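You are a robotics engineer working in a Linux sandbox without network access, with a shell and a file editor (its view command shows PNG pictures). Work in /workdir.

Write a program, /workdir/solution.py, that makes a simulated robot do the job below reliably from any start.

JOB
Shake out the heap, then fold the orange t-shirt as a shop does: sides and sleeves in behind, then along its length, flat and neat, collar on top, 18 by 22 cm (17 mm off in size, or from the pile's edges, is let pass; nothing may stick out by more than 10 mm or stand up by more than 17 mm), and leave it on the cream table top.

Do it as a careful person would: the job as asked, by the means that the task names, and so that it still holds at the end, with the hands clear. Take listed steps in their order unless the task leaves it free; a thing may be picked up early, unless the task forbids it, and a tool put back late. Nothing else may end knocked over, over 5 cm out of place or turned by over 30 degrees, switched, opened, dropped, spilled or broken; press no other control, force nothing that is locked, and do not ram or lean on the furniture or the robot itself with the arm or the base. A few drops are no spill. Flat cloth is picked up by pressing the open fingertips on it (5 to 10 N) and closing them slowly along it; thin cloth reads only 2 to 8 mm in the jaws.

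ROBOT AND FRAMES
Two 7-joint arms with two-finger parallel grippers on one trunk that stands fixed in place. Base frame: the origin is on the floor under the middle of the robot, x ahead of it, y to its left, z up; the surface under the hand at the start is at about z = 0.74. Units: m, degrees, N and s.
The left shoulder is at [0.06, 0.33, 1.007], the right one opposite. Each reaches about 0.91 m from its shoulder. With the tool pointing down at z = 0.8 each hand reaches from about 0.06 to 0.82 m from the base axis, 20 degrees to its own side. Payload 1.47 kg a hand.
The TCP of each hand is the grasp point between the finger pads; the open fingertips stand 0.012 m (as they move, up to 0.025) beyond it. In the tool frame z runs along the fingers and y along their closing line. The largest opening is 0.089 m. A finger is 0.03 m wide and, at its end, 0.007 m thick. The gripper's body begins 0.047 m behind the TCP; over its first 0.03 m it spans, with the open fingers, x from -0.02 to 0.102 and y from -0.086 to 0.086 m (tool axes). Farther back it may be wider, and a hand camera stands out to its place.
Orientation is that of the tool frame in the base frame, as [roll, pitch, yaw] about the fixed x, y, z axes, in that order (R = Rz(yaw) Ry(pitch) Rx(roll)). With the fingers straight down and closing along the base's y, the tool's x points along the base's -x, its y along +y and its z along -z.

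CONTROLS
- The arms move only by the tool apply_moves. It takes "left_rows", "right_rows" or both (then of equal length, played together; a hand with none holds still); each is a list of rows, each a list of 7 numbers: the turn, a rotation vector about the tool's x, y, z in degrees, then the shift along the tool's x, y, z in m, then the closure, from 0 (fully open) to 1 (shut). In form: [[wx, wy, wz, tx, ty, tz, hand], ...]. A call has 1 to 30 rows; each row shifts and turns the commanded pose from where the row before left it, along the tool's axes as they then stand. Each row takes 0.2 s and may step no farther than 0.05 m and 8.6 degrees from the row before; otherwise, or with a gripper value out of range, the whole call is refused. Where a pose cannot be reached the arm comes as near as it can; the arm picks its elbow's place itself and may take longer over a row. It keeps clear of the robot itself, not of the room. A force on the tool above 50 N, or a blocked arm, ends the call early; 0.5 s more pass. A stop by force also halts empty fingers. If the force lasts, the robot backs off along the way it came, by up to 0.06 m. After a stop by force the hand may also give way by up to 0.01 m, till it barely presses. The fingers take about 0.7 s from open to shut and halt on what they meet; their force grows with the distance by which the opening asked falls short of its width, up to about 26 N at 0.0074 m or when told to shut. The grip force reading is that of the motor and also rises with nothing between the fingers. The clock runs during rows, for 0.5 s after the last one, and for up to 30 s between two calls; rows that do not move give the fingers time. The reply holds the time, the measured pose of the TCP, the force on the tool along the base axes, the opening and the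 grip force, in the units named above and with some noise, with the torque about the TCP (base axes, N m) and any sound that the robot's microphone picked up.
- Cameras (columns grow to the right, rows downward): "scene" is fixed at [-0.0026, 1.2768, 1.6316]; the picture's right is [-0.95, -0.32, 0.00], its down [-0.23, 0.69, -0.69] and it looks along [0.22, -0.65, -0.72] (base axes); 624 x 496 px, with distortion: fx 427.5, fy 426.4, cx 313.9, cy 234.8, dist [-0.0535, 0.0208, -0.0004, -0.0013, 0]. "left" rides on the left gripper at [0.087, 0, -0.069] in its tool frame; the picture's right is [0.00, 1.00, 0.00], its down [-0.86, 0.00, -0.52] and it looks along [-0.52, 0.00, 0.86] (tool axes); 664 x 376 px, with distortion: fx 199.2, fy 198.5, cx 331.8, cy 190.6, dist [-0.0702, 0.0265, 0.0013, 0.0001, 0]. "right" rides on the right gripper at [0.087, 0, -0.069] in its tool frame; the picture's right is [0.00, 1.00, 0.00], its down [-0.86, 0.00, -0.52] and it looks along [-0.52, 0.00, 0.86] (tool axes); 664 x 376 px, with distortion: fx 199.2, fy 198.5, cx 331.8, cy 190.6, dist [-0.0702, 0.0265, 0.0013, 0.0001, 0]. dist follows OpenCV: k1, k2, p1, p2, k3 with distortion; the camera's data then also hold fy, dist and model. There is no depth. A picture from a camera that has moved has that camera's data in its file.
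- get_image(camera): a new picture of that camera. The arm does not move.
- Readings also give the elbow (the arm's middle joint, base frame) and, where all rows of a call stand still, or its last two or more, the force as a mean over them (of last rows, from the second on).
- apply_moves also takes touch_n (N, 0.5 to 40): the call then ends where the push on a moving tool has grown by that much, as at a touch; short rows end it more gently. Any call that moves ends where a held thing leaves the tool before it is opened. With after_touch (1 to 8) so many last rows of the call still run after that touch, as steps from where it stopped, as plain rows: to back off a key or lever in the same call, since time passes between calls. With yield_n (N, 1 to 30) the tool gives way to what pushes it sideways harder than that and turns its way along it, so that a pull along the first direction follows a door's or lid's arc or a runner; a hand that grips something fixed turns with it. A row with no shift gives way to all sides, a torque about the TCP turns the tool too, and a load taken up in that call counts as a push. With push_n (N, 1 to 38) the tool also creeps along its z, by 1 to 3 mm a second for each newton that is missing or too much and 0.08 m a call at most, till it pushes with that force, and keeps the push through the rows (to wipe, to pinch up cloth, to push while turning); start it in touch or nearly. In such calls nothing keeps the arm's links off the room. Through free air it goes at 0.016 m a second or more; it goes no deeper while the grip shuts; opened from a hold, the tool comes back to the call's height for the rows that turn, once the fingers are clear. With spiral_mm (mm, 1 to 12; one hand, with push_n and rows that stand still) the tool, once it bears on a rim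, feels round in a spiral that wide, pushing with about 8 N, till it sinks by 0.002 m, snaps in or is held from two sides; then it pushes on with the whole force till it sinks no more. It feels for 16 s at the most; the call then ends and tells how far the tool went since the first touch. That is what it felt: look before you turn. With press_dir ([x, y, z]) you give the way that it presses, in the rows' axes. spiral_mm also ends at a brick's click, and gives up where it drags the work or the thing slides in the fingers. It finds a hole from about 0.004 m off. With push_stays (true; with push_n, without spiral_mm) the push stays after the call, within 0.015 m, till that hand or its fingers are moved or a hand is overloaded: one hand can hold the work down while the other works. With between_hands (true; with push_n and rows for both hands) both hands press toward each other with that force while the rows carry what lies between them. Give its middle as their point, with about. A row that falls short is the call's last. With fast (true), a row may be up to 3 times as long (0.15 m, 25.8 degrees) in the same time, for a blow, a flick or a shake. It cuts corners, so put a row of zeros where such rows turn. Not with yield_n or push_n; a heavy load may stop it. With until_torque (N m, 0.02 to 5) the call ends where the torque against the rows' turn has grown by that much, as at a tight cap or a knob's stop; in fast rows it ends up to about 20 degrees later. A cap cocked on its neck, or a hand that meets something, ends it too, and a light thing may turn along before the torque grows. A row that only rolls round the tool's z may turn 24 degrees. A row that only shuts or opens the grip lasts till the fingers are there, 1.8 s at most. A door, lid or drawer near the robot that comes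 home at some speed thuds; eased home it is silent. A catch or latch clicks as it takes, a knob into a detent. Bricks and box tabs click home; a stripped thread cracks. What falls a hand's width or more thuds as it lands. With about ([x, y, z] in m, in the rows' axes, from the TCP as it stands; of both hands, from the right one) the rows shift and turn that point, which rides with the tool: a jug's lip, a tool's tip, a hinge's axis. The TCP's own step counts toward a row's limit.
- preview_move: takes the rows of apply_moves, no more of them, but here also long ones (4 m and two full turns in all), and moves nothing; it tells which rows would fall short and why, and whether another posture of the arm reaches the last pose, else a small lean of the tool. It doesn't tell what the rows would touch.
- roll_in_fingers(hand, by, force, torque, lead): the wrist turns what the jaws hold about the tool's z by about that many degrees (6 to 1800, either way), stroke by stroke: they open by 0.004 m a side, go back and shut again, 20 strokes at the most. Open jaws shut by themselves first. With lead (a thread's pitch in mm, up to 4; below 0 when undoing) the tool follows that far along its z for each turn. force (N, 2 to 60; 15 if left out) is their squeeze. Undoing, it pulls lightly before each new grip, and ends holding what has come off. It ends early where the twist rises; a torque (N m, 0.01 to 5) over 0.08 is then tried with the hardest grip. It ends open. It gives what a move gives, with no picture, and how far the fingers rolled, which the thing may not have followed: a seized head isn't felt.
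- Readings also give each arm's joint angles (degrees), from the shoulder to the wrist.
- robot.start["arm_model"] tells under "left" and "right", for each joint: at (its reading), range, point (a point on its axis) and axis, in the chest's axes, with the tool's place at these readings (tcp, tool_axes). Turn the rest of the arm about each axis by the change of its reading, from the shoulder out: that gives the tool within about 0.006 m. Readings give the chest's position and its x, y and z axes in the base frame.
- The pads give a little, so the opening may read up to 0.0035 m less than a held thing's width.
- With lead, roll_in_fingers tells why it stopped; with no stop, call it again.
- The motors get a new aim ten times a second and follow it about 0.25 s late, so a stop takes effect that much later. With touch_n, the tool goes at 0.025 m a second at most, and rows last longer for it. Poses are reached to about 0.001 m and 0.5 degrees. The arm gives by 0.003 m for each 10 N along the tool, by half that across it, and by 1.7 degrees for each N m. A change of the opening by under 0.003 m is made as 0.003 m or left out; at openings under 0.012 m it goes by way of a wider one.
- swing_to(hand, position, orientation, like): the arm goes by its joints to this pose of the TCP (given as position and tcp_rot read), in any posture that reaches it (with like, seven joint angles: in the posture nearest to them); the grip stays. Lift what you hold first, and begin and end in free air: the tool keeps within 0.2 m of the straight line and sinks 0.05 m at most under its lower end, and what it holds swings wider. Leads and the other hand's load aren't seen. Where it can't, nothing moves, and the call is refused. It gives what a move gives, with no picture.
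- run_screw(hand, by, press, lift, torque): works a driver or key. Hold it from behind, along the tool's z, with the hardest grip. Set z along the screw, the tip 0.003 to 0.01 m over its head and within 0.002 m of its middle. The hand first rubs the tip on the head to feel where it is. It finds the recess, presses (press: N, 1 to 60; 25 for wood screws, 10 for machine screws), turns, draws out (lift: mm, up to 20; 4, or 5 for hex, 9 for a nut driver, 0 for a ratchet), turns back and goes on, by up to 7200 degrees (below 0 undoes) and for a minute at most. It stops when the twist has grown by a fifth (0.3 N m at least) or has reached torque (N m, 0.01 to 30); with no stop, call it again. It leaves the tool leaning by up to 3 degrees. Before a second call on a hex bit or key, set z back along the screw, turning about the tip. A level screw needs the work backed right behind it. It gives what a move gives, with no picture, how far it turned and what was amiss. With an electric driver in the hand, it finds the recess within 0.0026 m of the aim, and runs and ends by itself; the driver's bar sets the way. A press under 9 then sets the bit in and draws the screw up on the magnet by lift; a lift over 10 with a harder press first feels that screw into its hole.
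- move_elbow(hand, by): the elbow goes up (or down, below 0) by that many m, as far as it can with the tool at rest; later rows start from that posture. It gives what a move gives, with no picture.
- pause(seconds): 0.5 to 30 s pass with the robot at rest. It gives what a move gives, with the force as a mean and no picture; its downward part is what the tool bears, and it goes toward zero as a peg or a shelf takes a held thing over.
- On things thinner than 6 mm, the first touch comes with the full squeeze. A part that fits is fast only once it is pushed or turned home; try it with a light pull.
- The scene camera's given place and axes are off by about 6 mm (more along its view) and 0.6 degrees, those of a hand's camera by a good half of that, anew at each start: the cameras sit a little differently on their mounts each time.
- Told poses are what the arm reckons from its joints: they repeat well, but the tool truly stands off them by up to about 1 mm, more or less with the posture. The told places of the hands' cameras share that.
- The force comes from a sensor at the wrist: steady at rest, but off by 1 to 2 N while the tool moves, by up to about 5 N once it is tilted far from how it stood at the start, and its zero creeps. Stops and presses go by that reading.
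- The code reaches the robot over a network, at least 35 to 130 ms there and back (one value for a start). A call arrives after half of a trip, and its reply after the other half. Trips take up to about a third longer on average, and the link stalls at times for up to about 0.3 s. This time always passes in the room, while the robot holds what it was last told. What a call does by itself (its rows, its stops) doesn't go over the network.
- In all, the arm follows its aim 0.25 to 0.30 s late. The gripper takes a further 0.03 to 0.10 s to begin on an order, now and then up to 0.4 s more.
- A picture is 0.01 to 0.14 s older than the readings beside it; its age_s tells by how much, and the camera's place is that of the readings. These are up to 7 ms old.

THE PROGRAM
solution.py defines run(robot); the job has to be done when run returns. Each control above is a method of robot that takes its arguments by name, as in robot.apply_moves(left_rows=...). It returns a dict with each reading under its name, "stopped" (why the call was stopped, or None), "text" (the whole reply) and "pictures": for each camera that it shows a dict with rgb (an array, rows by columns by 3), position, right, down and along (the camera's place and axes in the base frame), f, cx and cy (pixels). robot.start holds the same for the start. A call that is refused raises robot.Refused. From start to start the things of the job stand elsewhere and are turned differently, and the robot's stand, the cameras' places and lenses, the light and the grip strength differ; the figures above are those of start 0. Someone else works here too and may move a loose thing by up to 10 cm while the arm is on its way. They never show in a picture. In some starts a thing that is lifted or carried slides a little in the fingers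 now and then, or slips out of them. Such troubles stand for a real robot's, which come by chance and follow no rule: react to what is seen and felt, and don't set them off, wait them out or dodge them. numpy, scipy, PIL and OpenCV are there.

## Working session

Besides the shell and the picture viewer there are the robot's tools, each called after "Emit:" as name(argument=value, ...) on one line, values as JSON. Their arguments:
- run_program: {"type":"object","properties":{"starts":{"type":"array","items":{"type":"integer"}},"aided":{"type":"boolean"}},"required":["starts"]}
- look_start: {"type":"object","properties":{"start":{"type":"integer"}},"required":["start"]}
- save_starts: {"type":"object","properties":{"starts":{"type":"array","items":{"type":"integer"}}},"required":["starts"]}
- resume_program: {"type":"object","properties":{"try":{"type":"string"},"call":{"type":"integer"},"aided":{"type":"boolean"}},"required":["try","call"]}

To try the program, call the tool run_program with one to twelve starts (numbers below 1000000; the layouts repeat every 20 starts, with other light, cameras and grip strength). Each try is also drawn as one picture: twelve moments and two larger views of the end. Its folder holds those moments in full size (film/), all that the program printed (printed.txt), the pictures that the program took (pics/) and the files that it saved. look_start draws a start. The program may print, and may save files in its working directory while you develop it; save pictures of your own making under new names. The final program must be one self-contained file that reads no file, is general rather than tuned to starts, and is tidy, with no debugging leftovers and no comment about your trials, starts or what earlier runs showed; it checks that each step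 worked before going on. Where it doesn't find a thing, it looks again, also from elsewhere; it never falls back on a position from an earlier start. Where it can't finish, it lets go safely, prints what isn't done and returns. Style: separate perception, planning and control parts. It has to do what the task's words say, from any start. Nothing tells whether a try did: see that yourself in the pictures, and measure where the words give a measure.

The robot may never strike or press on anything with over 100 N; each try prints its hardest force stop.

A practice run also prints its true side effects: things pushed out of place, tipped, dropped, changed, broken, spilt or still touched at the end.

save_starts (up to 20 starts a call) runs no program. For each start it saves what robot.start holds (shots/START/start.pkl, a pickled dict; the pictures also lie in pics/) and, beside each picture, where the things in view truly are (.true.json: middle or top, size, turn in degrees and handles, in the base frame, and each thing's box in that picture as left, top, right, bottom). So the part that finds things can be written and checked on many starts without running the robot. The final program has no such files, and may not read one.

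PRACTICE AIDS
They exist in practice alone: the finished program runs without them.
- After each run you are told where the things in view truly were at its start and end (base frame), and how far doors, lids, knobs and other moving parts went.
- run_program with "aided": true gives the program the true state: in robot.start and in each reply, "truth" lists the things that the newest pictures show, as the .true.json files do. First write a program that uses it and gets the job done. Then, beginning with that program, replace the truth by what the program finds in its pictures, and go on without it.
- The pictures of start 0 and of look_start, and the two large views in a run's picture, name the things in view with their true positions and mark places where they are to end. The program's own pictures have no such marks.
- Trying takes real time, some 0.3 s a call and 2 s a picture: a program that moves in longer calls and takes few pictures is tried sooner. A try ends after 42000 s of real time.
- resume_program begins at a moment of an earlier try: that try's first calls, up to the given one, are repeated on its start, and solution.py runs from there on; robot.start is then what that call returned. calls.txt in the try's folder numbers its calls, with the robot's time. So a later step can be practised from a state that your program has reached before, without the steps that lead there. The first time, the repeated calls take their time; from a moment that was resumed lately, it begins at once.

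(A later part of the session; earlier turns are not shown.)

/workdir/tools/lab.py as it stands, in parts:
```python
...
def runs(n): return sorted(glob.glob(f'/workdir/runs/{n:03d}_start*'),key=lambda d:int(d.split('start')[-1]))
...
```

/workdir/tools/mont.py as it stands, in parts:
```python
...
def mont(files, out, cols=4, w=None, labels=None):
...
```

View /workdir/tmp/a.png

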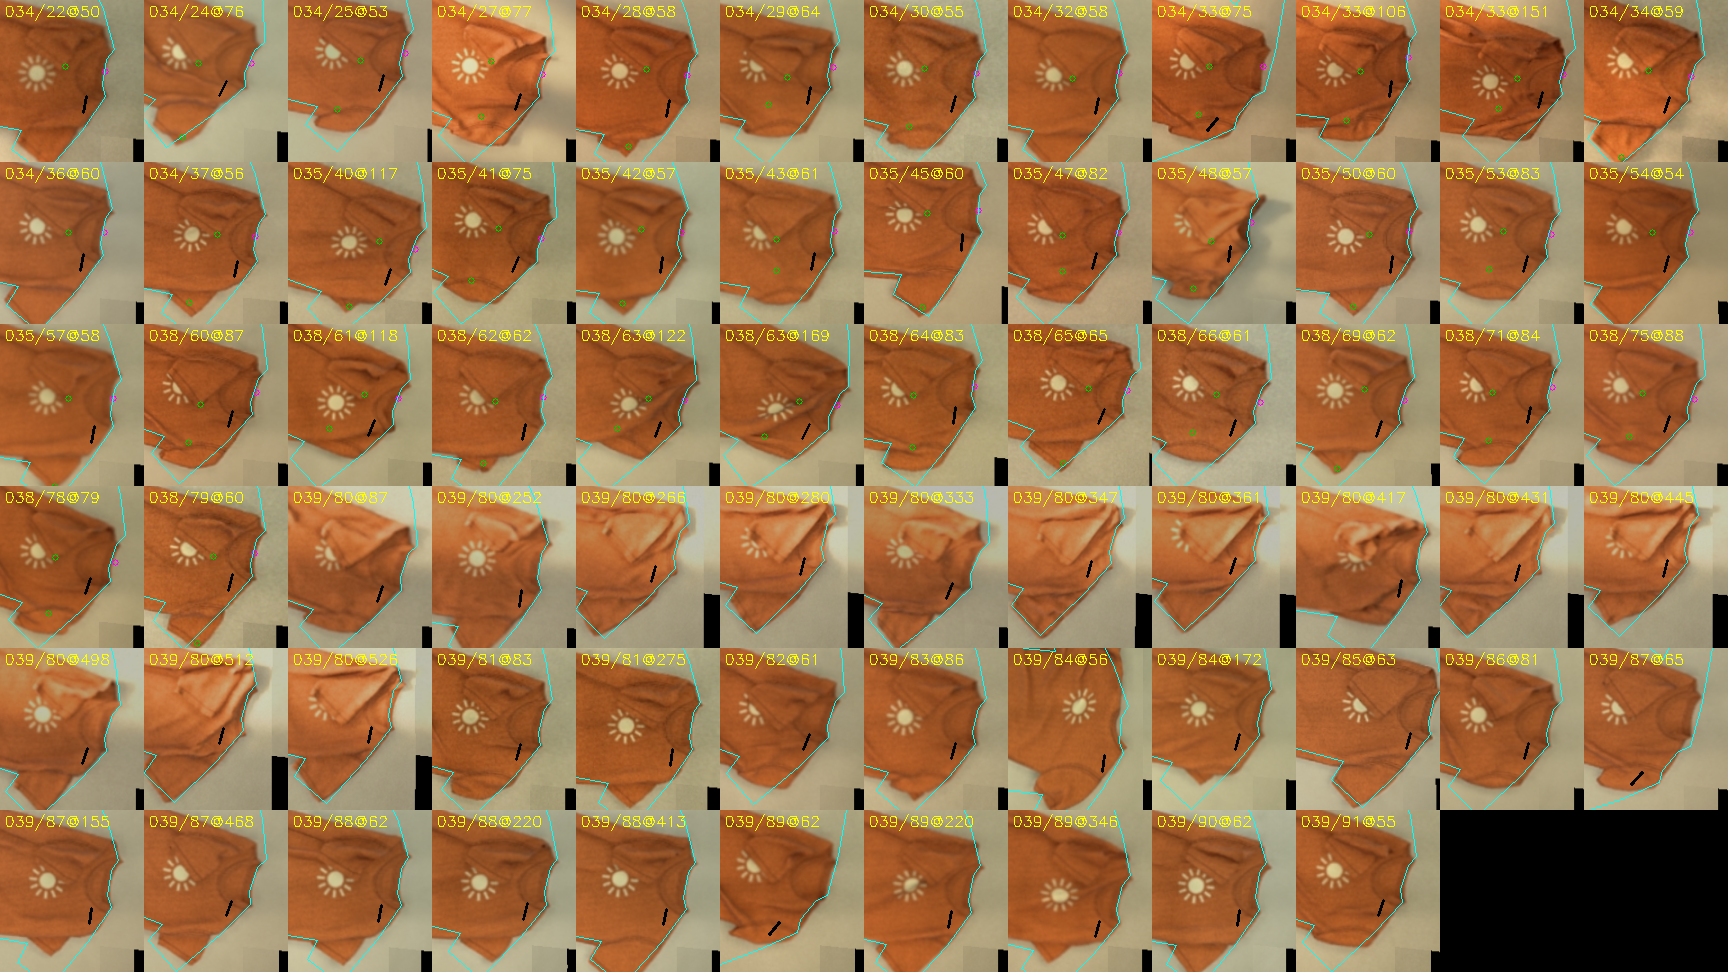

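```bash
cd /workdir; cat > tmp/t43.py <<'E'
exec(open('/workdir/tools/clean.py').read())
rows=[]
for d in runs(32)+runs(34)+runs(35)+runs(38)+runs(39):
    fs=sorted(glob.glob(d+'/pics/*_left.png'))[1::2]+sorted(glob.glob(d+'/pics/*_right.png'))[1::2]
    H=np.zeros((256,256)); sat=[]
    for f in fs[:30]:
        a=np.array(Image.open(f).convert('RGB')); m=a[...,0]>240; sat.append(m.mean())
        np.add.at(H,(255-a[...,2][m],a[...,1][m]),1)
    if np.max(sat)>0.01:
        im=cv2.applyColorMap(np.clip(np.log1p(H)*32,0,255).astype(np.uint8),cv2.COLORMAP_TURBO)[:,80:]
        im=cv2.resize(im,None,fx=1.6,fy=1.6,interpolation=cv2.INTER_NEAREST)
        for g in (150,200,225): cv2.line(im,(int((g-80)*1.6),0),(int((g-80)*1.6),409),(255,255,255),1)
        for b in (100,138,180,200): cv2.line(im,(0,int((255-b)*1.6)),(400,int((255-b)*1.6)),(255,255,255),1)
        rows.append((im,f"{d[14:17]}/{d.split('start')[-1]} {np.max(sat):.2f}"))
mont([r[0] for r in rows],'/workdir/tmp/a.png',6,None,[r[1] for r in rows])
E
python3 tmp/t43.py
```

```text
(no output)
```

View /workdir/tmp/a.png

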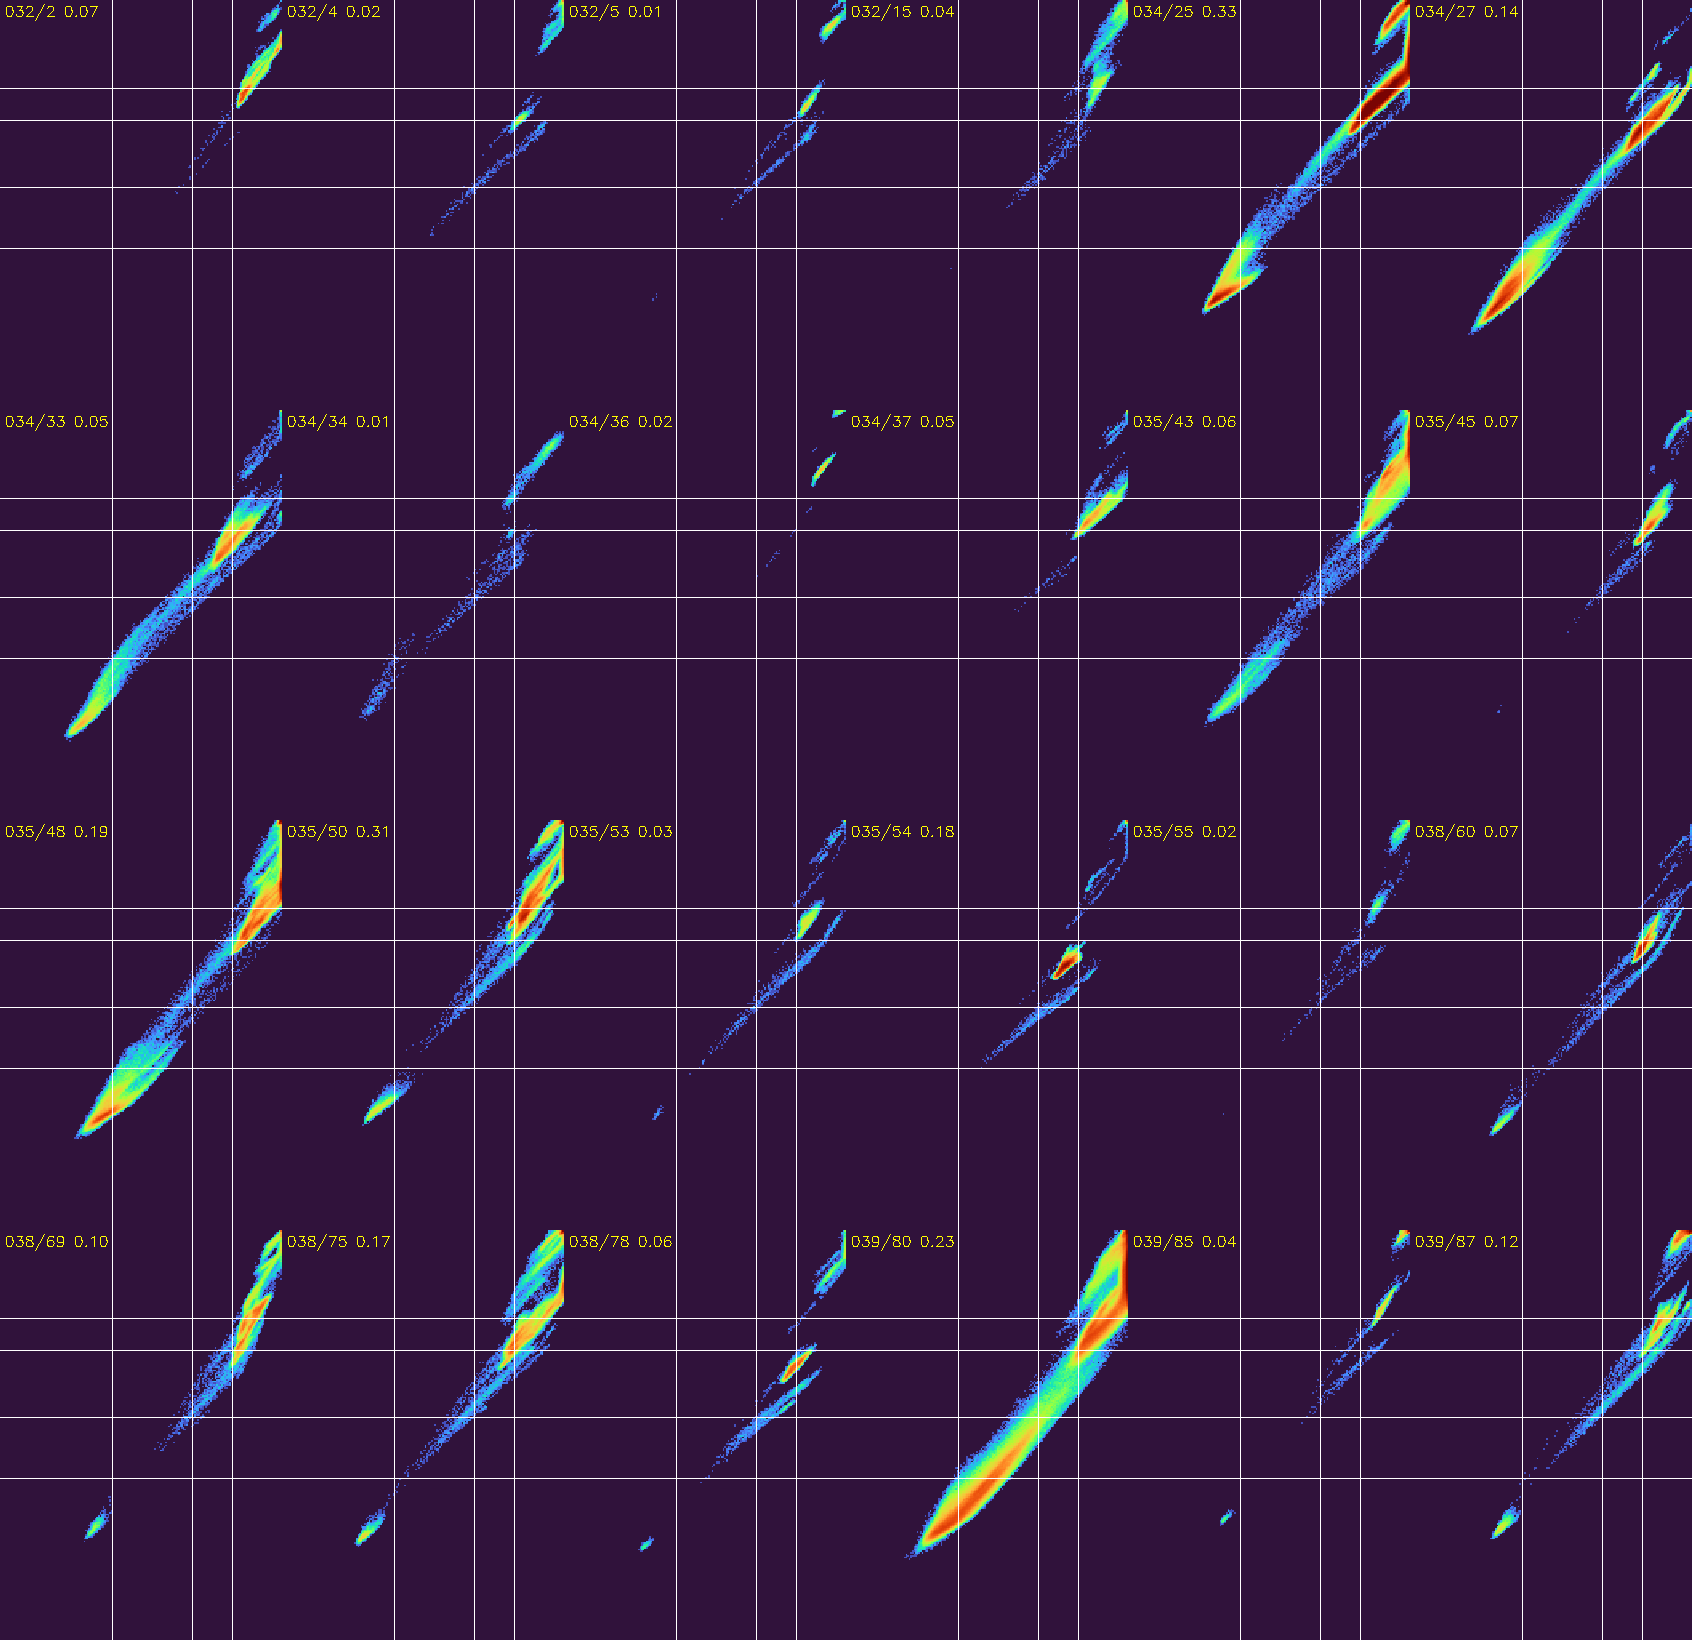

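```bash
cd /workdir; ls; wc -l src/*.py solution.py; cat tools/final.sh
```

```text
__pycache__
dev
pics
runs
shots
solution.py
src
start0
tmp
tools
   140 src/1_geometry.py
   235 src/2_perception.py
   340 src/3_planning.py
   407 src/4_control.py
   148 src/5_job.py
  1270 solution.py
  2540 total
#!/bin/bash
cd /workdir; cat src/[1-5]_*.py > solution.py; python3 -m py_compile solution.py && echo built; python3 -m pyflakes solution.py 2>/dev/null
```

```bash
cd /workdir; cat src/1_*.py src/2_*.py
```

```text
"""Shakes out a heaped t-shirt and folds it as a shop does.

The shirt is shaken out and laid face up. It is then lifted along its first crease and laid on its face,
which folds one side in behind; the other side is folded in after it, and the collar end over onto the hem.
The robot looks at the shirt after every step, and shakes it out anew if it does not lie as it should.

The parts, in order: geometry, perception, planning, control, and the job that joins them.
Lengths are in metres, angles in degrees, heights above the table top.
"""
from collections import Counter
from contextlib import suppress
from dataclasses import dataclass, replace

import cv2
import numpy as np
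from scipy import ndimage, optimize
from scipy.spatial.transform import Rotation

# ---------------------------------------------------------------------------------------------
# Geometry
# ---------------------------------------------------------------------------------------------

HANDS = ("left", "right")
BASE = {"left": np.array([0.06, 0.33, 1.007]), "right": np.array([0.06, -0.33, 1.007])}
TABLE_Z = 0.74
OPEN = 0.089
FINGERTIP = 0.0243

# Points on the flat shirt's outline, as (along from the hem, across from the middle line).
HEM, ARMPIT, CUFF, SLEEVE, SHOULDER, NECK, NAPE = HALF = np.array(
    [(0.0, 0.160), (0.262, 0.160), (0.246, 0.205), (0.328, 0.249), (0.394, 0.136), (0.433, 0.053), (0.421, 0.028)])
PRINT = np.array([0.283, 0.0])
PILE_LENGTH, PILE_WIDTH = 0.22, 0.18
FOLDED_HALF = np.array([(0.0, PILE_WIDTH / 2), (0.415, PILE_WIDTH / 2), NECK, NAPE])

# The outline after no, one, two and three folds.
SHAPES = [np.vstack([far * [1, -1], near[::-1]]) for far, near in
          ((HALF, HALF), (HALF, FOLDED_HALF), (FOLDED_HALF, FOLDED_HALF))]
SHAPES.append(np.array([(0, -1), (1, -1), (1, 1), (0, 1)]) * [PILE_LENGTH, PILE_WIDTH / 2])
PATTERN = SHAPES[0]


class Mishap(Exception):
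    """A step did not go as planned."""


def unit(degrees):
    return np.array([np.cos(np.radians(degrees)), np.sin(np.radians(degrees))])


def heading(v):
    return float(np.degrees(np.arctan2(v[1], v[0])))


def length(v):
    return float(np.linalg.norm(v))


def direction(v):
    return np.asarray(v, float) / max(length(v), 1e-9)


def nearest_turn(angle, to, period=360):
    """The angle, changed by whole periods so that it comes nearest to another."""
    return to + (angle - to + period / 2) % period - period / 2


def resampled(points, spacing, closed=True):
    points = np.vstack([points, points[:1]]) if closed else np.asarray(points)
    run = np.r_[0, np.cumsum(np.linalg.norm(np.diff(points, axis=0), axis=1))]
    marks = np.linspace(0, run[-1], max(int(run[-1] / spacing), 8), endpoint=not closed)
    return np.column_stack([np.interp(marks, run, points[:, k]) for k in (0, 1)])


@dataclass(frozen=True)
class Frame:
    """Where the shirt lies: the middle of its hem, and the heading from there to the collar."""
    origin: np.ndarray
    angle: float

    @property
    def axes(self):
        return np.array([unit(self.angle), unit(self.angle + 90)])

    def place(self, points):
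        return self.origin + np.asarray(points) @ self.axes

    def local(self, points):
        return (np.asarray(points) - self.origin) @ self.axes.T


@dataclass(frozen=True)
class Pose:
    """A hand's aim: the place and height of its shut fingertips, the heading of its camera's side, the way
    in which the fingers point off the vertical (a level vector as long as the angle), and its opening."""
    xy: np.ndarray
    z: float
    facing: float
    lean: np.ndarray
    width: float

    @property
    def rotation(self):
        tilt = Rotation.from_rotvec([self.lean[1], -self.lean[0], 0], degrees=True)
        return tilt * Rotation.from_euler("xz", [180, self.facing], degrees=True)

    @property
    def position(self):
        return np.array([*self.xy, TABLE_Z + self.z]) - self.rotation.apply([0, 0, FINGERTIP])

    def toward(self, other, t):
        return Pose(*(np.add(np.multiply(a, 1 - t), np.multiply(b, t))
                      for a, b in zip(vars(self).values(), vars(other).values())))


def fingertip_rise(width):
    """How much higher the fingertips stand at this opening than when shut."""
    return FINGERTIP + 0.030 - np.sqrt(0.055 ** 2 - (width / 2 - 0.009) ** 2)


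def bearing(hand, xy):
    return heading(np.asarray(xy) - BASE[hand][:2])


def radius(hand, xy):
    return length(np.asarray(xy) - BASE[hand][:2])


def in_reach(hand, pose):
    along = pose.rotation.apply([0, 0, 1])
    wrist = pose.position - 0.247 * along - BASE[hand]
    return np.hypot(wrist @ along, length(np.cross(wrist, along)) - 0.076) < 0.628


def leaned_to_reach(hand, pose):
    outward = unit(bearing(hand, pose.xy))
    leaned = (replace(pose, lean=pose.lean + extra * outward) for extra in np.arange(0, 90, 1.5))
    return next((trial for trial in leaned if in_reach(hand, trial)), pose)


# ---------------------------------------------------------------------------------------------
# Perception
# ---------------------------------------------------------------------------------------------

CELL = 0.002
CORNER = np.array([0.14, -0.3])
CELLS = (420, 720)
GRID = CORNER + CELL * np.moveaxis(np.indices(CELLS), 0, -1)


def sample(field, xy):
    return ndimage.map_coordinates(field, np.moveaxis((np.asarray(xy) - CORNER) / CELL, -1, 0),
                                   order=1, mode="nearest")


def project(picture, xy, height):
    """Pixel columns and rows of points at a height over the table; -1 for those far outside the view."""
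    axes = np.array([picture[k] for k in ("right", "down", "along")], np.float32)
    points = np.dstack([xy, np.full(xy.shape[:2], TABLE_Z + height)]) - picture["position"]
    x, y, depth = np.moveaxis(points.astype(np.float32) @ axes.T, -1, 0)
    x, y = (np.clip(c / np.maximum(depth, 1e-3), -3, 3) for c in (x, y))
    k1, k2, p1, p2, k3 = picture.get("dist", np.zeros(5))
    r2 = x * x + y * y
    radial = 1 + r2 * (k1 + r2 * (k2 + r2 * k3))
    u = picture["cx"] + picture["f"] * (x * radial + 2 * p1 * x * y + p2 * (r2 + 2 * x * x))
    v = picture["cy"] + picture.get("fy", picture["f"]) * (y * radial + p1 * (r2 + 2 * y * y) + 2 * p2 * x * y)
    ahead = (depth > 0.02) & (r2 < 6)
    return np.where(ahead, u, -1).astype(np.float32), np.where(ahead, v, -1).astype(np.float32)


def from_above(picture, height):
    """The picture laid onto the grid, and which cells its camera sees past the fingers."""
    rgb = np.asarray(picture["rgb"], np.float32)
    u, v = project(picture, GRID, height)
    seen = (u > 1) & (v > 1) & (u < rgb.shape[1] - 2) & (v < rgb.shape[0] - 2)
    if "opening" in picture:
        side, low = np.abs(u - picture["cx"]) / picture["f"], (v - picture["cy"]) / picture["f"]
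        between, beside = 4.2 * picture["opening"] - 0.09, 5.3 * picture["opening"] + 0.25
        seen &= (low < 0.08) | ((side < between) & (low < 0.55)) | ((side > beside) & (low < 0.36))
    return cv2.remap(rgb, u, v, cv2.INTER_LINEAR), seen


def main_patch(mask):
    """The mask's largest patch, with its slits and holes filled."""
    labels, count = ndimage.label(mask)
    patch = labels == 1 + np.argmax(np.bincount(labels.ravel())[1:]) if count else mask
    return ndimage.binary_fill_holes(ndimage.binary_closing(patch, iterations=2))


def signed_distance(mask):
    """Distance from the mask's outline, below zero inside."""
    if not mask.any():
        return np.ones(CELLS)
    return CELL * np.where(mask, 0.5 - ndimage.distance_transform_edt(mask),
                           ndimage.distance_transform_edt(~mask) - 0.5)


class View:
    """What some pictures show of the table, as maps on the grid."""

    def __init__(self, pictures, height=0.003):
        shares, votes, self.pale = np.zeros((3, *CELLS)), np.zeros(CELLS), np.zeros(CELLS)
        for picture in pictures:
            rgb, seen = from_above(picture, height)
            red, green, blue = np.moveaxis(rgb, -1, 0)
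            light = np.percentile(red[seen], 75) if seen.any() else 1.0
            glaring = (red > 245) & (blue < 0.54 * red)
            orange = (red - green > 0.17 * (red + green + 10)) & (red > 0.3 * light) | glaring
            off_table = (red < 0.45 * light) | (blue > red + 5)
            weight = np.minimum(ndimage.distance_transform_edt(seen), 10)
            for share, kind in zip(shares, (orange, off_table, blue > 1.25 * red + 10)):
                share += weight * ndimage.gaussian_filter(1.0 * kind, 1.5)
            votes += weight
            within = ndimage.binary_erosion(main_patch(orange & seen), iterations=3)
            self.pale += (within & seen & ~orange & (red > 0.7 * light)) / len(pictures)
        self.orange, off_table, tub = (ndimage.binary_opening(share > votes / 2) for share in shares)
        self.pictures, self.seen, self.confirmed = pictures, votes > 0, False
        self.cloth = main_patch(self.orange)
        self.area = self.cloth.sum() * CELL ** 2
        self.distance = signed_distance(self.cloth)
        self.to_tub = signed_distance(tub)
        self.to_border = signed_distance(off_table & (self.distance > 0.006))

    @property
    def found(self):
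        return self.area > 0.008

    @property
    def whole(self):
        return self.found and self.seen[ndimage.binary_dilation(self.cloth, iterations=2)].all()

    @property
    def centre(self):
        return GRID[self.cloth].mean(0)

    @property
    def outline(self):
        contours = cv2.findContours(self.cloth.astype(np.uint8), cv2.RETR_EXTERNAL, cv2.CHAIN_APPROX_NONE)[0]
        return CORNER + CELL * max(contours, key=len)[:, 0, ::-1]

    @property
    def shows_print(self):
        """Whether the pale print on the shirt's front is in sight."""
        return self.pale.sum() * CELL ** 2 > 0.00012

    def tips(self, reach=0.05):
        """Points where the outline sticks out, the most slender first, each with the way into the cloth."""
        rim, cells = self.outline, GRID[self.cloth][::3]
        near = np.linalg.norm(rim[:, None] - cells, axis=2) < reach
        cover = ndimage.gaussian_filter1d(near.sum(1) * 3 * CELL ** 2 / (np.pi * reach ** 2), 2, mode="wrap")
        peaks = np.flatnonzero((cover == ndimage.minimum_filter1d(cover, 25, mode="wrap")) & (cover < 0.47))
        return [(rim[k], direction(cells[near[k]].mean(0) - rim[k])) for k in peaks[np.argsort(cover[peaks])]]

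    def corner(self, near, outward, reach=0.04):
        """The point of the cloth around a place that lies farthest in a direction."""
        rim = self.outline
        gaps = np.linalg.norm(rim - near, axis=1)
        rim = rim[gaps <= max(reach, gaps.min())]
        return rim[np.argmax(rim @ outward)]

    def edge(self, near, outward, reach=0.04):
        """Where a line through a place leaves the cloth."""
        line = near + np.outer(np.arange(-reach, reach, 0.0005), outward)
        inside = np.flatnonzero(sample(self.distance, line) < 0)
        return line[inside[-1]] if len(inside) else np.asarray(near)

    def offset(self, frame, line, outward):
        """How far the cloth's edge lies out beyond a line on the shirt, where that edge is in sight."""
        way, places = np.array(outward) @ frame.axes, frame.place(resampled(line, 0.01, closed=False))
        edges = np.array([self.edge(place, way) for place in places])
        seen = sample(1.0 * self.seen, edges + 0.006 * way) > 0.99
        return float(np.median((edges - places)[seen] @ way)) if seen.sum() > 2 else 0.0

    def miss(self, frame, points):
        """How far a line through these points of the shirt keeps from the cloth's outline, at the worst."""
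        return float(np.abs(sample(self.distance, frame.place(resampled(points, 0.005, closed=False)))).max())

    def excess(self, frame, shape):
        """How far the cloth's outline keeps from a shape's, at the worst."""
        model = frame.place(resampled(shape, 0.003))
        return float(np.linalg.norm(self.outline[::2, None] - model, axis=2).min(1).max())

    def agrees_with(self, other, around, reach=0.04):
        """Whether both views show the cloth alike around a place."""
        disc = (np.linalg.norm(GRID - around, axis=2) < reach) & self.seen & other.seen
        return (self.orange != other.orange)[disc].sum() * CELL ** 2 < 0.2 * np.pi * reach ** 2


def refit(view, points, frame):
    """The frame near a given one that puts these points of the shirt on the cloth's outline."""
    fit = optimize.least_squares(lambda p: sample(view.distance, Frame(p[:2], np.degrees(p[2])).place(points)),
                                 [*frame.origin, np.radians(frame.angle)], loss="arctan", f_scale=0.008, max_nfev=30).x
    return Frame(fit[:2], float(np.degrees(fit[2])))


def fit_shape(view, shape, near_angle=None):
    """The frame in which the most of a shape's outline runs along the cloth's."""
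    points = resampled(shape, 0.01)
    model, rim = points @ [1, 1j], resampled(view.outline, 0.01) @ [1, 1j]

    def chord(z, span):
        return np.exp(1j * np.angle(np.roll(z, -span) - np.roll(z, span)))

    def misses(turn, shift, offset=0):
        z = np.multiply.outer(turn, model + offset) + np.asarray(shift)[..., None]
        return sample(view.distance, np.stack([z.real, z.imag], -1))

    def share(turn, shift, slack):
        miss = misses(turn, shift)
        cloth_inside = np.clip((miss - misses(turn, shift, 0.008j * chord(model, 1))) / 0.008, 0, 1)
        return (cloth_inside * np.exp(-(miss / slack) ** 2) - 0.5 * np.clip(-miss / 0.03 - 0.3, 0, 1)).mean(-1)

    turns = chord(rim, 4)[:, None] / chord(model, 4)[::3]
    turns, shifts = turns.ravel(), (rim[:, None] - turns * model[::3]).ravel()
    shares = share(turns, shifts, 0.012)
    if near_angle is not None:
        shares[np.cos(np.angle(turns) - np.radians(near_angle)) < 0.8] = -1
    frames = [refit(view, points, Frame(np.array([shifts[k].real, shifts[k].imag]), np.angle(turns[k], deg=True)))
              for k in np.argsort(-shares)[:20]]
    return max(frames, key=lambda frame: share(unit(frame.angle) @ [1, 1j], frame.origin @ [1, 1j], 0.008))


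def fit_part(view, line, frame):
    """The frame near a given one that fits one part of the outline best, and by how much that part misses."""
    points = resampled(line, 0.008, closed=False)
    middle = points.mean(0)

    def moved(along, across, turn):
        turned = Frame(frame.place(middle + [along, across]), frame.angle + turn)
        return Frame(turned.place(-middle), turned.angle)

    def mean_miss(trial):
        return np.abs(sample(view.distance, trial.place(points))).mean()

    steps = np.mgrid[-0.06:0.061:0.015, -0.03:0.031:0.015, -12:13:6].reshape(3, -1).T
    trials = sorted((moved(*step) for step in steps), key=mean_miss)
    best = min((refit(view, points, trial) for trial in (frame, *trials[:4])), key=mean_miss)
    return best, view.miss(best, line)


def fit_neck(view, frame):
    """The frame that fits the collar's far point, between the neckline and the shoulder, and by how much
    it misses. The neckline may lie gathered."""
    point, rim, fits = NECK * [1, -1], view.outline, []
    gaps = np.linalg.norm(rim - frame.place(point), axis=1)
    rim = rim[gaps <= max(0.09, gaps.min())]
    for gathered in (0, 0.015, 0.03):
        line = np.array([NECK - [0, gathered], NAPE - [0, gathered], NAPE * [1, -1], point,
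                         (0.3 * NECK + 0.7 * SHOULDER) * [1, -1]])
        for angle in frame.angle + np.arange(-21, 22, 3):
            around = Frame(np.zeros(2), angle)
            misses = sample(view.distance, rim[:, None] + around.place(resampled(line, 0.005, closed=False) - point))
            costs = (misses ** 2).mean(1)
            best = np.argmin(costs)
            fits.append((costs[best], Frame(rim[best] - around.place(point), angle), np.abs(misses[best]).max()))
    return min(fits, key=lambda fit: fit[0])[1:]


def measure_pile(view):
    """The folded shirt's width and length, how far anything sticks out beyond its four edges,
    and, by the place of the print, how far the collar lies short of its edge."""
    rim = view.outline
    chords = (np.roll(rim, 15, axis=0) - rim) @ [1, 1j]
    frame = Frame(view.centre, np.angle((chords ** 4).sum(), deg=True) / 4)
    reaches = []
    for outward in (*frame.axes, *-frame.axes):
        places = frame.origin + np.outer(np.linspace(-0.07, 0.07, 15), [-outward[1], outward[0]])
        edge = [(view.edge(place, outward, 0.25) - place) @ outward for place in places]
        reaches.append((((rim - frame.origin) @ outward).max(), np.median(edge)))
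    farthest, usual = np.transpose(reaches)
    middle = frame.local(np.tensordot(view.pale, GRID, 2) / view.pale.sum())
    short = (farthest - np.r_[middle, -middle]).max() - (NECK[0] - PRINT[0])
    return *sorted(farthest[:2] + farthest[2:]), (farthest - usual).max(), short
```

```bash
cd /workdir; cat src/3_*.py
```

```text
# ---------------------------------------------------------------------------------------------
# Planning
# ---------------------------------------------------------------------------------------------

# Where both arms reach what they need: for the open shirt, the second side fold, and the fold along the length.
OPEN_PLACE = Frame(np.array([0.388, 0.12]), 75.0)
SIDE_FOLD_PLACE = Frame(np.array([0.33, 0.11]), 77.0)
LENGTH_FOLD_PLACE = Frame(np.array([0.304, -0.128]), 81.0)
PILE_PLACE = np.array([0.37, 0.07])
REACH = {"left": (0.2, 0.76), "right": (0.22, 0.765)}

# How much cloth is taken: at a tip, at a corner whose neighbouring layers have to stay free, and at a crease.
TIP_BITE, CORNER_BITE, CREASE_BITE = 0.028, 0.022, 0.035

# The hand's body seen from above, as the centres of discs: (toward the camera, along the closing line).
HAND_DISCS = np.array([(0, -0.06), (0, -0.03), (0, 0), (0, 0.03), (0, 0.06), (0.04, 0), (0.075, -0.02), (0.075, 0.02)])
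DISC_RADIUS = 0.038

HEM_LINE = np.array([(0, -0.1), (0, 0.1)])
COLLAR_LINE = np.vstack([FOLDED_HALF[1:] * [1, -1], FOLDED_HALF[:0:-1]])
SEAM_LINE = np.array([HEM + [0.05, 0], ARMPIT - [0.03, 0]])
SLEEVE_LINE = np.array([(CUFF + SLEEVE) / 2, SLEEVE, (SLEEVE + SHOULDER) / 2])
SHOULDER_LINE = np.array([(SLEEVE + 3 * SHOULDER) / 4, SHOULDER, (SHOULDER + NECK) / 2])
CREASE_LINE = np.array([(0.02, PILE_WIDTH / 2), (0.39, PILE_WIDTH / 2)])
HEM_PART = np.array([(0, -0.08), HEM, HEM + [0.15, 0]])
COLLAR_PART = np.array([NECK * [1, -1], NAPE * [1, -1], NAPE, NECK, SHOULDER, (3 * SHOULDER + SLEEVE) / 4])
FOLDED_HEM_PART = np.array([(0, -0.08), FOLDED_HALF[0], FOLDED_HALF[0] + [0.15, 0]])
FOLDED_COLLAR_PART = np.array([NECK * [1, -1], NAPE * [1, -1], NAPE, NECK, FOLDED_HALF[1], FOLDED_HALF[1] - [0.1, 0]])


@dataclass(frozen=True)
class Grip:
    """A place on the cloth's edge, the way from it into the cloth, how much is taken, the heading of the
    hand's camera, how wide the fingers are set down, and by what angle they point inward."""
    edge: np.ndarray
    inward: np.ndarray
    bite: float = 0.03
    facing: float = 0.0
    gape: float = 0.05
    tilt: float = 0.0

    @property
    def point(self):
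        return self.edge + self.bite * self.inward


@dataclass(frozen=True)
class Laying:
    """Where the hands end, the way in which the cloth trails from them, how far it hangs from each,
    how far it is drawn over the table, and the height at which it is let go. The pace tells, for some
    lengths laid, what share of the drag is still to come."""
    ends: dict
    way: np.ndarray
    depths: dict
    drag: float = 0.035
    floor: float = 0.008
    pace: tuple = ((0.04, 0.1),)

    def turn_from(self, points):
        line = heading(self.ends["left"] - self.ends["right"])
        return nearest_turn(line - heading(points["left"] - points["right"]), 0)


@dataclass(frozen=True)
class SideLay:
    """How to take the shirt along one side, shake it, and lay it into a frame, with so many folds then."""
    grips: dict
    shakes: list
    laying: Laying
    goal: Frame
    folds: int


@dataclass(frozen=True)
class SideFold:
    """The grips on one side of the shirt, and their places once that side is drawn smooth and folded in."""
    grips: dict
    starts: dict
    targets: dict


def tub_clearance(view, grip):
    return sample(view.to_tub, Frame(grip.edge, grip.facing).place(HAND_DISCS)).min() - DISC_RADIUS


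def can_take(view, hand, grip):
    low, high = REACH[hand]
    return (low < radius(hand, grip.point) < high and sample(view.to_border, [grip.point])[0] > 0.008
            and tub_clearance(view, grip) > 0)


def arms_apart(points):
    """Whether each hand keeps away from under the other arm."""
    return all(np.linalg.norm(np.linspace(BASE[other][:2], points[other], 30) - points[hand], axis=1).min() > 0.17
               for hand, other in (HANDS, HANDS[::-1]))


def can_take_both(view, grips):
    return (all(can_take(view, hand, grip) for hand, grip in grips.items())
            and arms_apart({hand: grip.point for hand, grip in grips.items()}))


def faced(view, hand, grip, end=None, turn=0.0):
    """The grip with its camera on the side that spares the wrist's travel, turned a little if that clears the tub."""
    start, finish = bearing(hand, grip.point), bearing(hand, grip.point if end is None else end)

    def strain(option):
        travel = max(abs(option.facing - start), abs(option.facing + turn - finish))
        return (travel + 1000 * (travel > 165) + 400 * (option.inward @ grip.inward < 0.99)
                + 20000 * max(0.01 - tub_clearance(view, option), 0) + 1000 * (tub_clearance(view, option) < 0))

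    ways = [heading(grip.inward) + twist for twist in (0, -35, 35)]
    return min((replace(grip, inward=unit(way), facing=nearest_turn(way + side, start))
                for way in ways for side in (90, -90)), key=strain)


def faced_for(view, grips, laying):
    """Both grips, faced for a laying; or None if they cannot be taken or turned that far."""
    turn = laying.turn_from({hand: grip.point for hand, grip in grips.items()})
    grips = {hand: faced(view, hand, grip, laying.ends[hand], turn) for hand, grip in grips.items()}
    return grips if abs(turn) < 110 and can_take_both(view, grips) else None


def tip_grip(view, near, within=0.06, bite=TIP_BITE):
    """A grip on the most slender tip of the outline around this place, if there is one."""
    return next((Grip(*tip, bite=bite) for tip in view.tips() if length(tip[0] - near) < within), None)


def free_place(view, place, shape):
    """The place, shifted just enough to keep the shirt and the hands off the tub and the table's edge."""
    rim = resampled(shape, 0.015)

    def cost(offset):
        frame = Frame(place.origin + offset[:2], place.angle + offset[2])
        far_grips = [Grip(frame.place(tip * [1, -1]), frame.axes[1], facing=frame.angle) for tip in (HEM, SLEEVE)]
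        tight = max(0, 0.015 - sample(view.to_border, frame.place(rim)).min())
        tight += max(0, 0.015 - min(tub_clearance(view, grip) for grip in far_grips))
        return 10 * tight + length(offset[:2]) + 0.004 * abs(offset[2]), frame

    offsets = np.mgrid[-0.02:0.021:0.01, -0.02:0.081:0.01, -4:9:2].reshape(3, -1).T
    return min(map(cost, offsets), key=lambda option: option[0])[1]


def side_lay(view, grips, held, trails, drag, folds=0, **manner):
    """The lay of a shirt that is held at these points of the pattern, or None if it cannot be taken so.
    It hangs toward each heading on the pattern in turn: to be shaken, and at last to be laid."""
    goal = free_place(view, (OPEN_PLACE, SIDE_FOLD_PLACE)[folds], SHAPES[folds])
    rim = goal.place(resampled(PATTERN, 0.015))
    while drag > 0.04 and sample(view.to_tub, rim - drag * goal.axes[1]).min() < 0.005:
        drag -= 0.01
    *shakes, laying = (Laying({hand: goal.place(held[hand]) for hand in HANDS}, unit(trail) @ goal.axes,
                              {hand: ((PATTERN - held[hand]) @ unit(trail)).max() for hand in HANDS},
                              drag, **manner) for trail in trails)
    grips = faced_for(view, grips, laying)
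    return grips and SideLay(grips, shakes, laying, goal, folds)


def plan_lay_by_shoulder(view, frame, side):
    """Takes a shoulder and the hem corner below it, and shakes the rest of the shirt loose."""
    mirror = np.array([1, side])
    top, miss = fit_part(view, COLLAR_PART * mirror, frame)
    hem = tip_grip(view, top.place(HEM * mirror), 0.13, CORNER_BITE)
    if miss > 0.02 or hem is None or view.miss(top, SEAM_LINE * mirror) > 0.052:
        return None
    inward = (unit(-150) * mirror) @ top.axes
    grips = dict(left=Grip(view.edge(top.place(SHOULDER * mirror), -inward), inward, TIP_BITE), right=hem)
    span = np.clip(length(grips["left"].point - hem.point) + 0.008, 0.36, 0.39)
    held = dict(left=np.array([0.37, 0.122]), right=np.array([0.37 - span, 0.135]))
    return side_lay(view, grips, held, trails=[-100, -85, -88], drag=0.07)


def plan_lay_by_crease(view, frame, folded):
    """Takes both ends of the first crease, found from the collar and the hem each. An open shirt has to lie
    face up: its far side then hangs down behind and comes to lie folded in. If that side is folded in
    already, the shirt is only laid anew."""
    if folded:
        side, parts = 1, [fit_part(view, line, frame) for line in (FOLDED_COLLAR_PART, FOLDED_HEM_PART)]
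    else:
        side, parts = -1, [fit_neck(view, frame), fit_part(view, HEM_PART * [1, -1], frame)]
    ends = dict(left=np.array([0.39, PILE_WIDTH / 2 + 0.006]), right=np.array([0.03, PILE_WIDTH / 2]))
    grips = {}
    for hand, (part, miss), limit in zip(HANDS, parts, (0.017, 0.025)):
        if miss > limit:
            return None
        place, inward = part.place(ends[hand] * [1, side]), -side * part.axes[1]
        edge = view.edge(place - 0.005 * inward, -inward, 0.025) if folded else place
        grips[hand] = Grip(edge, inward, CREASE_BITE, gape=0.05 if folded else 2 * CREASE_BITE)
    if not 0.29 < length(grips["left"].edge - grips["right"].edge) < 0.375:
        return None
    held = {hand: np.array([ends[hand][0] + stretch, PILE_WIDTH / 2 - CREASE_BITE])
            for hand, stretch in zip(HANDS, (0.012, 0))}
    return side_lay(view, grips, held, trails=[-90], drag=0.1, folds=1, floor=0.012,
                    pace=((0.035, 0.65), (0.09, 0.6), (0.15, 0)))


def plan_side_lay(view, frame, lays):
    """The next lay on the way to the first fold, given the lays since the shake-out; or None.
    Taking the far side turns the shirt over. A lay by a shoulder rolls the front against the back,
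    so there are no more of them than it takes to bring the shirt face up."""
    plan = view.shows_print and lays["crease"] < 2 and plan_lay_by_crease(view, frame, folded=False)
    if not lays["crease"] and lays["shoulder"] < (1 if view.shows_print else 2):
        for side in (1, -1) if view.shows_print else (-1, 1):
            plan = plan or plan_lay_by_shoulder(view, frame, side)
    return plan


def spread_laying(span):
    """A laying for cloth held by any two tips."""
    right = np.array([0.26, 0.05])
    return Laying(dict(left=right + [0, span], right=right), unit(0), dict(left=0.36, right=0.36))


def plan_diagonal(view, frame):
    """Grips on a hem corner and the opposite sleeve, for a shirt whose shoulders lie tucked over; or None."""
    body = [HEM_LINE, SEAM_LINE, SEAM_LINE * [1, -1]]
    if max(view.miss(frame, line) for line in body) > 0.02 or view.miss(frame, COLLAR_LINE) < 0.05:
        return None
    for side in (1, -1):
        grips = dict(left=tip_grip(view, frame.place(SLEEVE * [1, -side]), 0.1),
                     right=tip_grip(view, frame.place(HEM * [1, side])))
        grips = all(grips.values()) and faced_for(view, grips, spread_laying(0.46))
        if grips:
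            return grips
    return None


def plan_first_grip(view, frame, shunned, tries, bite):
    """The left hand's grip on a sleeve, or else on the tip farthest from some places, or on the most
    slender one; after fruitless tries, on another one."""
    grips = [Grip(*tip, bite=bite) for tip in view.tips()]
    grips.sort(key=lambda grip: -min((length(grip.edge - place) for place in shunned), default=0))
    grips += [Grip(point, direction(view.centre - point), 0.04) for point in resampled(view.outline, 0.08)]
    if frame is not None:
        sides = [side for side in (1, -1) if view.miss(frame, SLEEVE_LINE * [1, side]) < 0.03]
        grips = [grip for grip in (tip_grip(view, frame.place(SLEEVE * [1, side])) for side in sides) if grip] + grips
    grips = [grip for grip in (faced(view, "left", grip) for grip in grips) if can_take(view, "left", grip)]
    if not grips:
        raise Mishap("no edge of the shirt is within reach")
    return grips[tries // 2 % len(grips)]


def plan_second_grip(view, first):
    """The right hand's grip on the far end of the cloth that trails from the left."""
    grips = [faced(view, "right", Grip(*tip, bite=TIP_BITE)) for tip in view.tips()] if view.found else []
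    grips = [grip for grip in grips if length(grip.edge - first) > 0.25 and can_take(view, "right", grip)]
    if not grips:
        raise Mishap("the shirt's free end is not within reach")
    return max(grips, key=lambda grip: length(grip.edge - first))


def room_wanted(view, frame):
    """How far the strip has to be drawn toward its collar, so that the pile lies well on the table."""
    shifts = np.arange(0, 0.115, 0.005)
    room = [sample(view.to_border, frame.place([(shift, -PILE_WIDTH / 2), (shift, 0)])).min() for shift in shifts]
    return next((shift for shift, free in zip(shifts, room) if free > 0.035), shifts[-1])


def lies_as(view, frame, folds, slack):
    """Whether the cloth lies neatly as it should after one or both side folds; `slack` widens the limits.
    Where the hem may hang over the table's end, only the rest counts."""
    open_side, folded_side = [(SEAM_LINE, 0.015), (SLEEVE_LINE, 0.046), (SHOULDER_LINE, 0.022)], [(CREASE_LINE, 0.017)]
    far_side = [(line * [1, -1], limit) for line, limit in (open_side if folds == 1 else folded_side)]
    limits = [(COLLAR_LINE, 0.012 + 0.005 * folds), *folded_side, *far_side]
    if folds == 2 and room_wanted(view, frame) > 0.03:
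        return all(view.miss(frame, np.maximum(line, (0.08, -1))) < 1.3 * slack * limit for line, limit in limits)
    limits.append((HEM_LINE * [1, 0.8], 0.011 + 0.003 * folds))
    return (all(view.miss(frame, line) < slack * limit for line, limit in limits)
            and view.excess(frame, SHAPES[folds]) < slack * (0.04 if folds == 1 else 0.025))


def plan_side_fold(view, frame):
    """How to fold the far side in by its sleeve tip and hem corner, or None if they cannot be taken.
    The sleeve is first swung out to its proper place, and the far crease follows the near one."""
    (along, inward), facing = frame.axes, nearest_turn(frame.angle, 0)
    hem = view.corner(frame.place(HEM * [1, -1]), direction(-inward - along))
    sleeve = view.corner(frame.place(SLEEVE * [1, -1]), direction(0.6 * along - inward), 0.07)
    grips = dict(left=Grip(view.edge(sleeve - 0.005 * along, -inward), inward, facing=facing),
                 right=Grip(view.edge(hem + 0.014 * along, -inward), inward, facing=facing))
    span = length(sleeve - fit_neck(view, frame)[0].place(NECK * [1, -1])) + 0.004
    proper = frame.place((NECK + min(span, length(SLEEVE - NECK)) * direction(SLEEVE - NECK)) * [1, -1])
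    starts, targets = dict(left=grips["left"].point + proper - sleeve, right=grips["right"].point), {}
    for hand, stretch in zip(HANDS, ((0.28, 0.39), (0.02, 0.15))):
        level, across = frame.local(starts[hand])
        near = PILE_WIDTH / 2 + view.offset(frame, [(place, PILE_WIDTH / 2) for place in stretch], (0, 1))
        targets[hand] = frame.place([level, 2 * (near - PILE_WIDTH + 0.001) - across])
    usable = (abs(nearest_turn(frame.angle - SIDE_FOLD_PLACE.angle, 0)) < 25 and can_take_both(view, grips)
              and frame.local(grips["left"].edge)[1] < -0.2)
    return SideFold(grips, starts, targets) if usable else None


def shoulder_grips(view, frame):
    """Both corners of the strip's collar end, with the cameras turned away from each other.
    The left one is taken square to the shoulder's slope, which spares its wrist."""
    along, slope = frame.axes[0], frame.angle + 22
    near, far = (view.edge(frame.place([0.425, across]), along, 0.02) for across in (0.07, -0.072))
    return dict(left=Grip(near + 0.015 * unit(slope + 90), -unit(slope), 0.04, nearest_turn(slope + 90, -90)),
                right=Grip(far, -along, 0.04, nearest_turn(frame.angle - 90, 0), tilt=4))


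def can_fold_length(frame):
    return (radius("right", frame.place([0.41, -0.07])) < 0.724 and radius("left", frame.place([0.385, 0.065])) > 0.232
            and abs(nearest_turn(frame.angle - LENGTH_FOLD_PLACE.angle, 0)) < 8
            and length(frame.origin - LENGTH_FOLD_PLACE.origin) < 0.04)


def plan_length_fold(view, frame, grips):
    """The grips' places, in the shirt's frame, that bring each of the collar's points onto the hem's line."""
    targets = {}
    for hand, side in zip(HANDS, (1, -1)):
        collar = frame.local(view.corner(frame.place(NECK * [1, side]), frame.axes[0], 0.02))[0]
        targets[hand] = frame.local(grips[hand].point) * [-1, 1] + [collar + 0.002, 0]
    return targets


def follow_hem(view, frame):
    """How far each hand's half of the hem lies off its place in the frame."""
    crease = np.array([(0.03, PILE_WIDTH / 2), (0.1, PILE_WIDTH / 2)])
    near, far = (view.offset(frame, crease * [1, side], (0, side)) for side in (1, -1))
    return {hand: np.array([-view.offset(frame, [(0, 0.02 * side), (0, 0.08 * side)], (-1, 0)), (near - far) / 2])
            for hand, side in zip(HANDS, (1, -1))}


def lies_at_edge(view):
    return sample(view.to_border, view.outline).min() < 0.02 and length(view.centre - PILE_PLACE) > 0.03


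def flaw_of_pile(view):
    """What is wrong with the folded shirt, or None."""
    if not view.shows_print:
        return "the shirt's front is not on top"
    width, long, out, short = measure_pile(view)
    if short > 0.019:
        return f"the collar lies {1000 * short:.0f} mm short of the pile's edge"
    if abs(width - PILE_WIDTH) > 0.016 or not -0.019 < long - PILE_LENGTH < 0.013:
        return f"the folded shirt measures {100 * width:.1f} by {100 * long:.1f} cm"
    if out > 0.01:
        return f"a part of the folded shirt sticks out by {1000 * out:.0f} mm"
    return None
```

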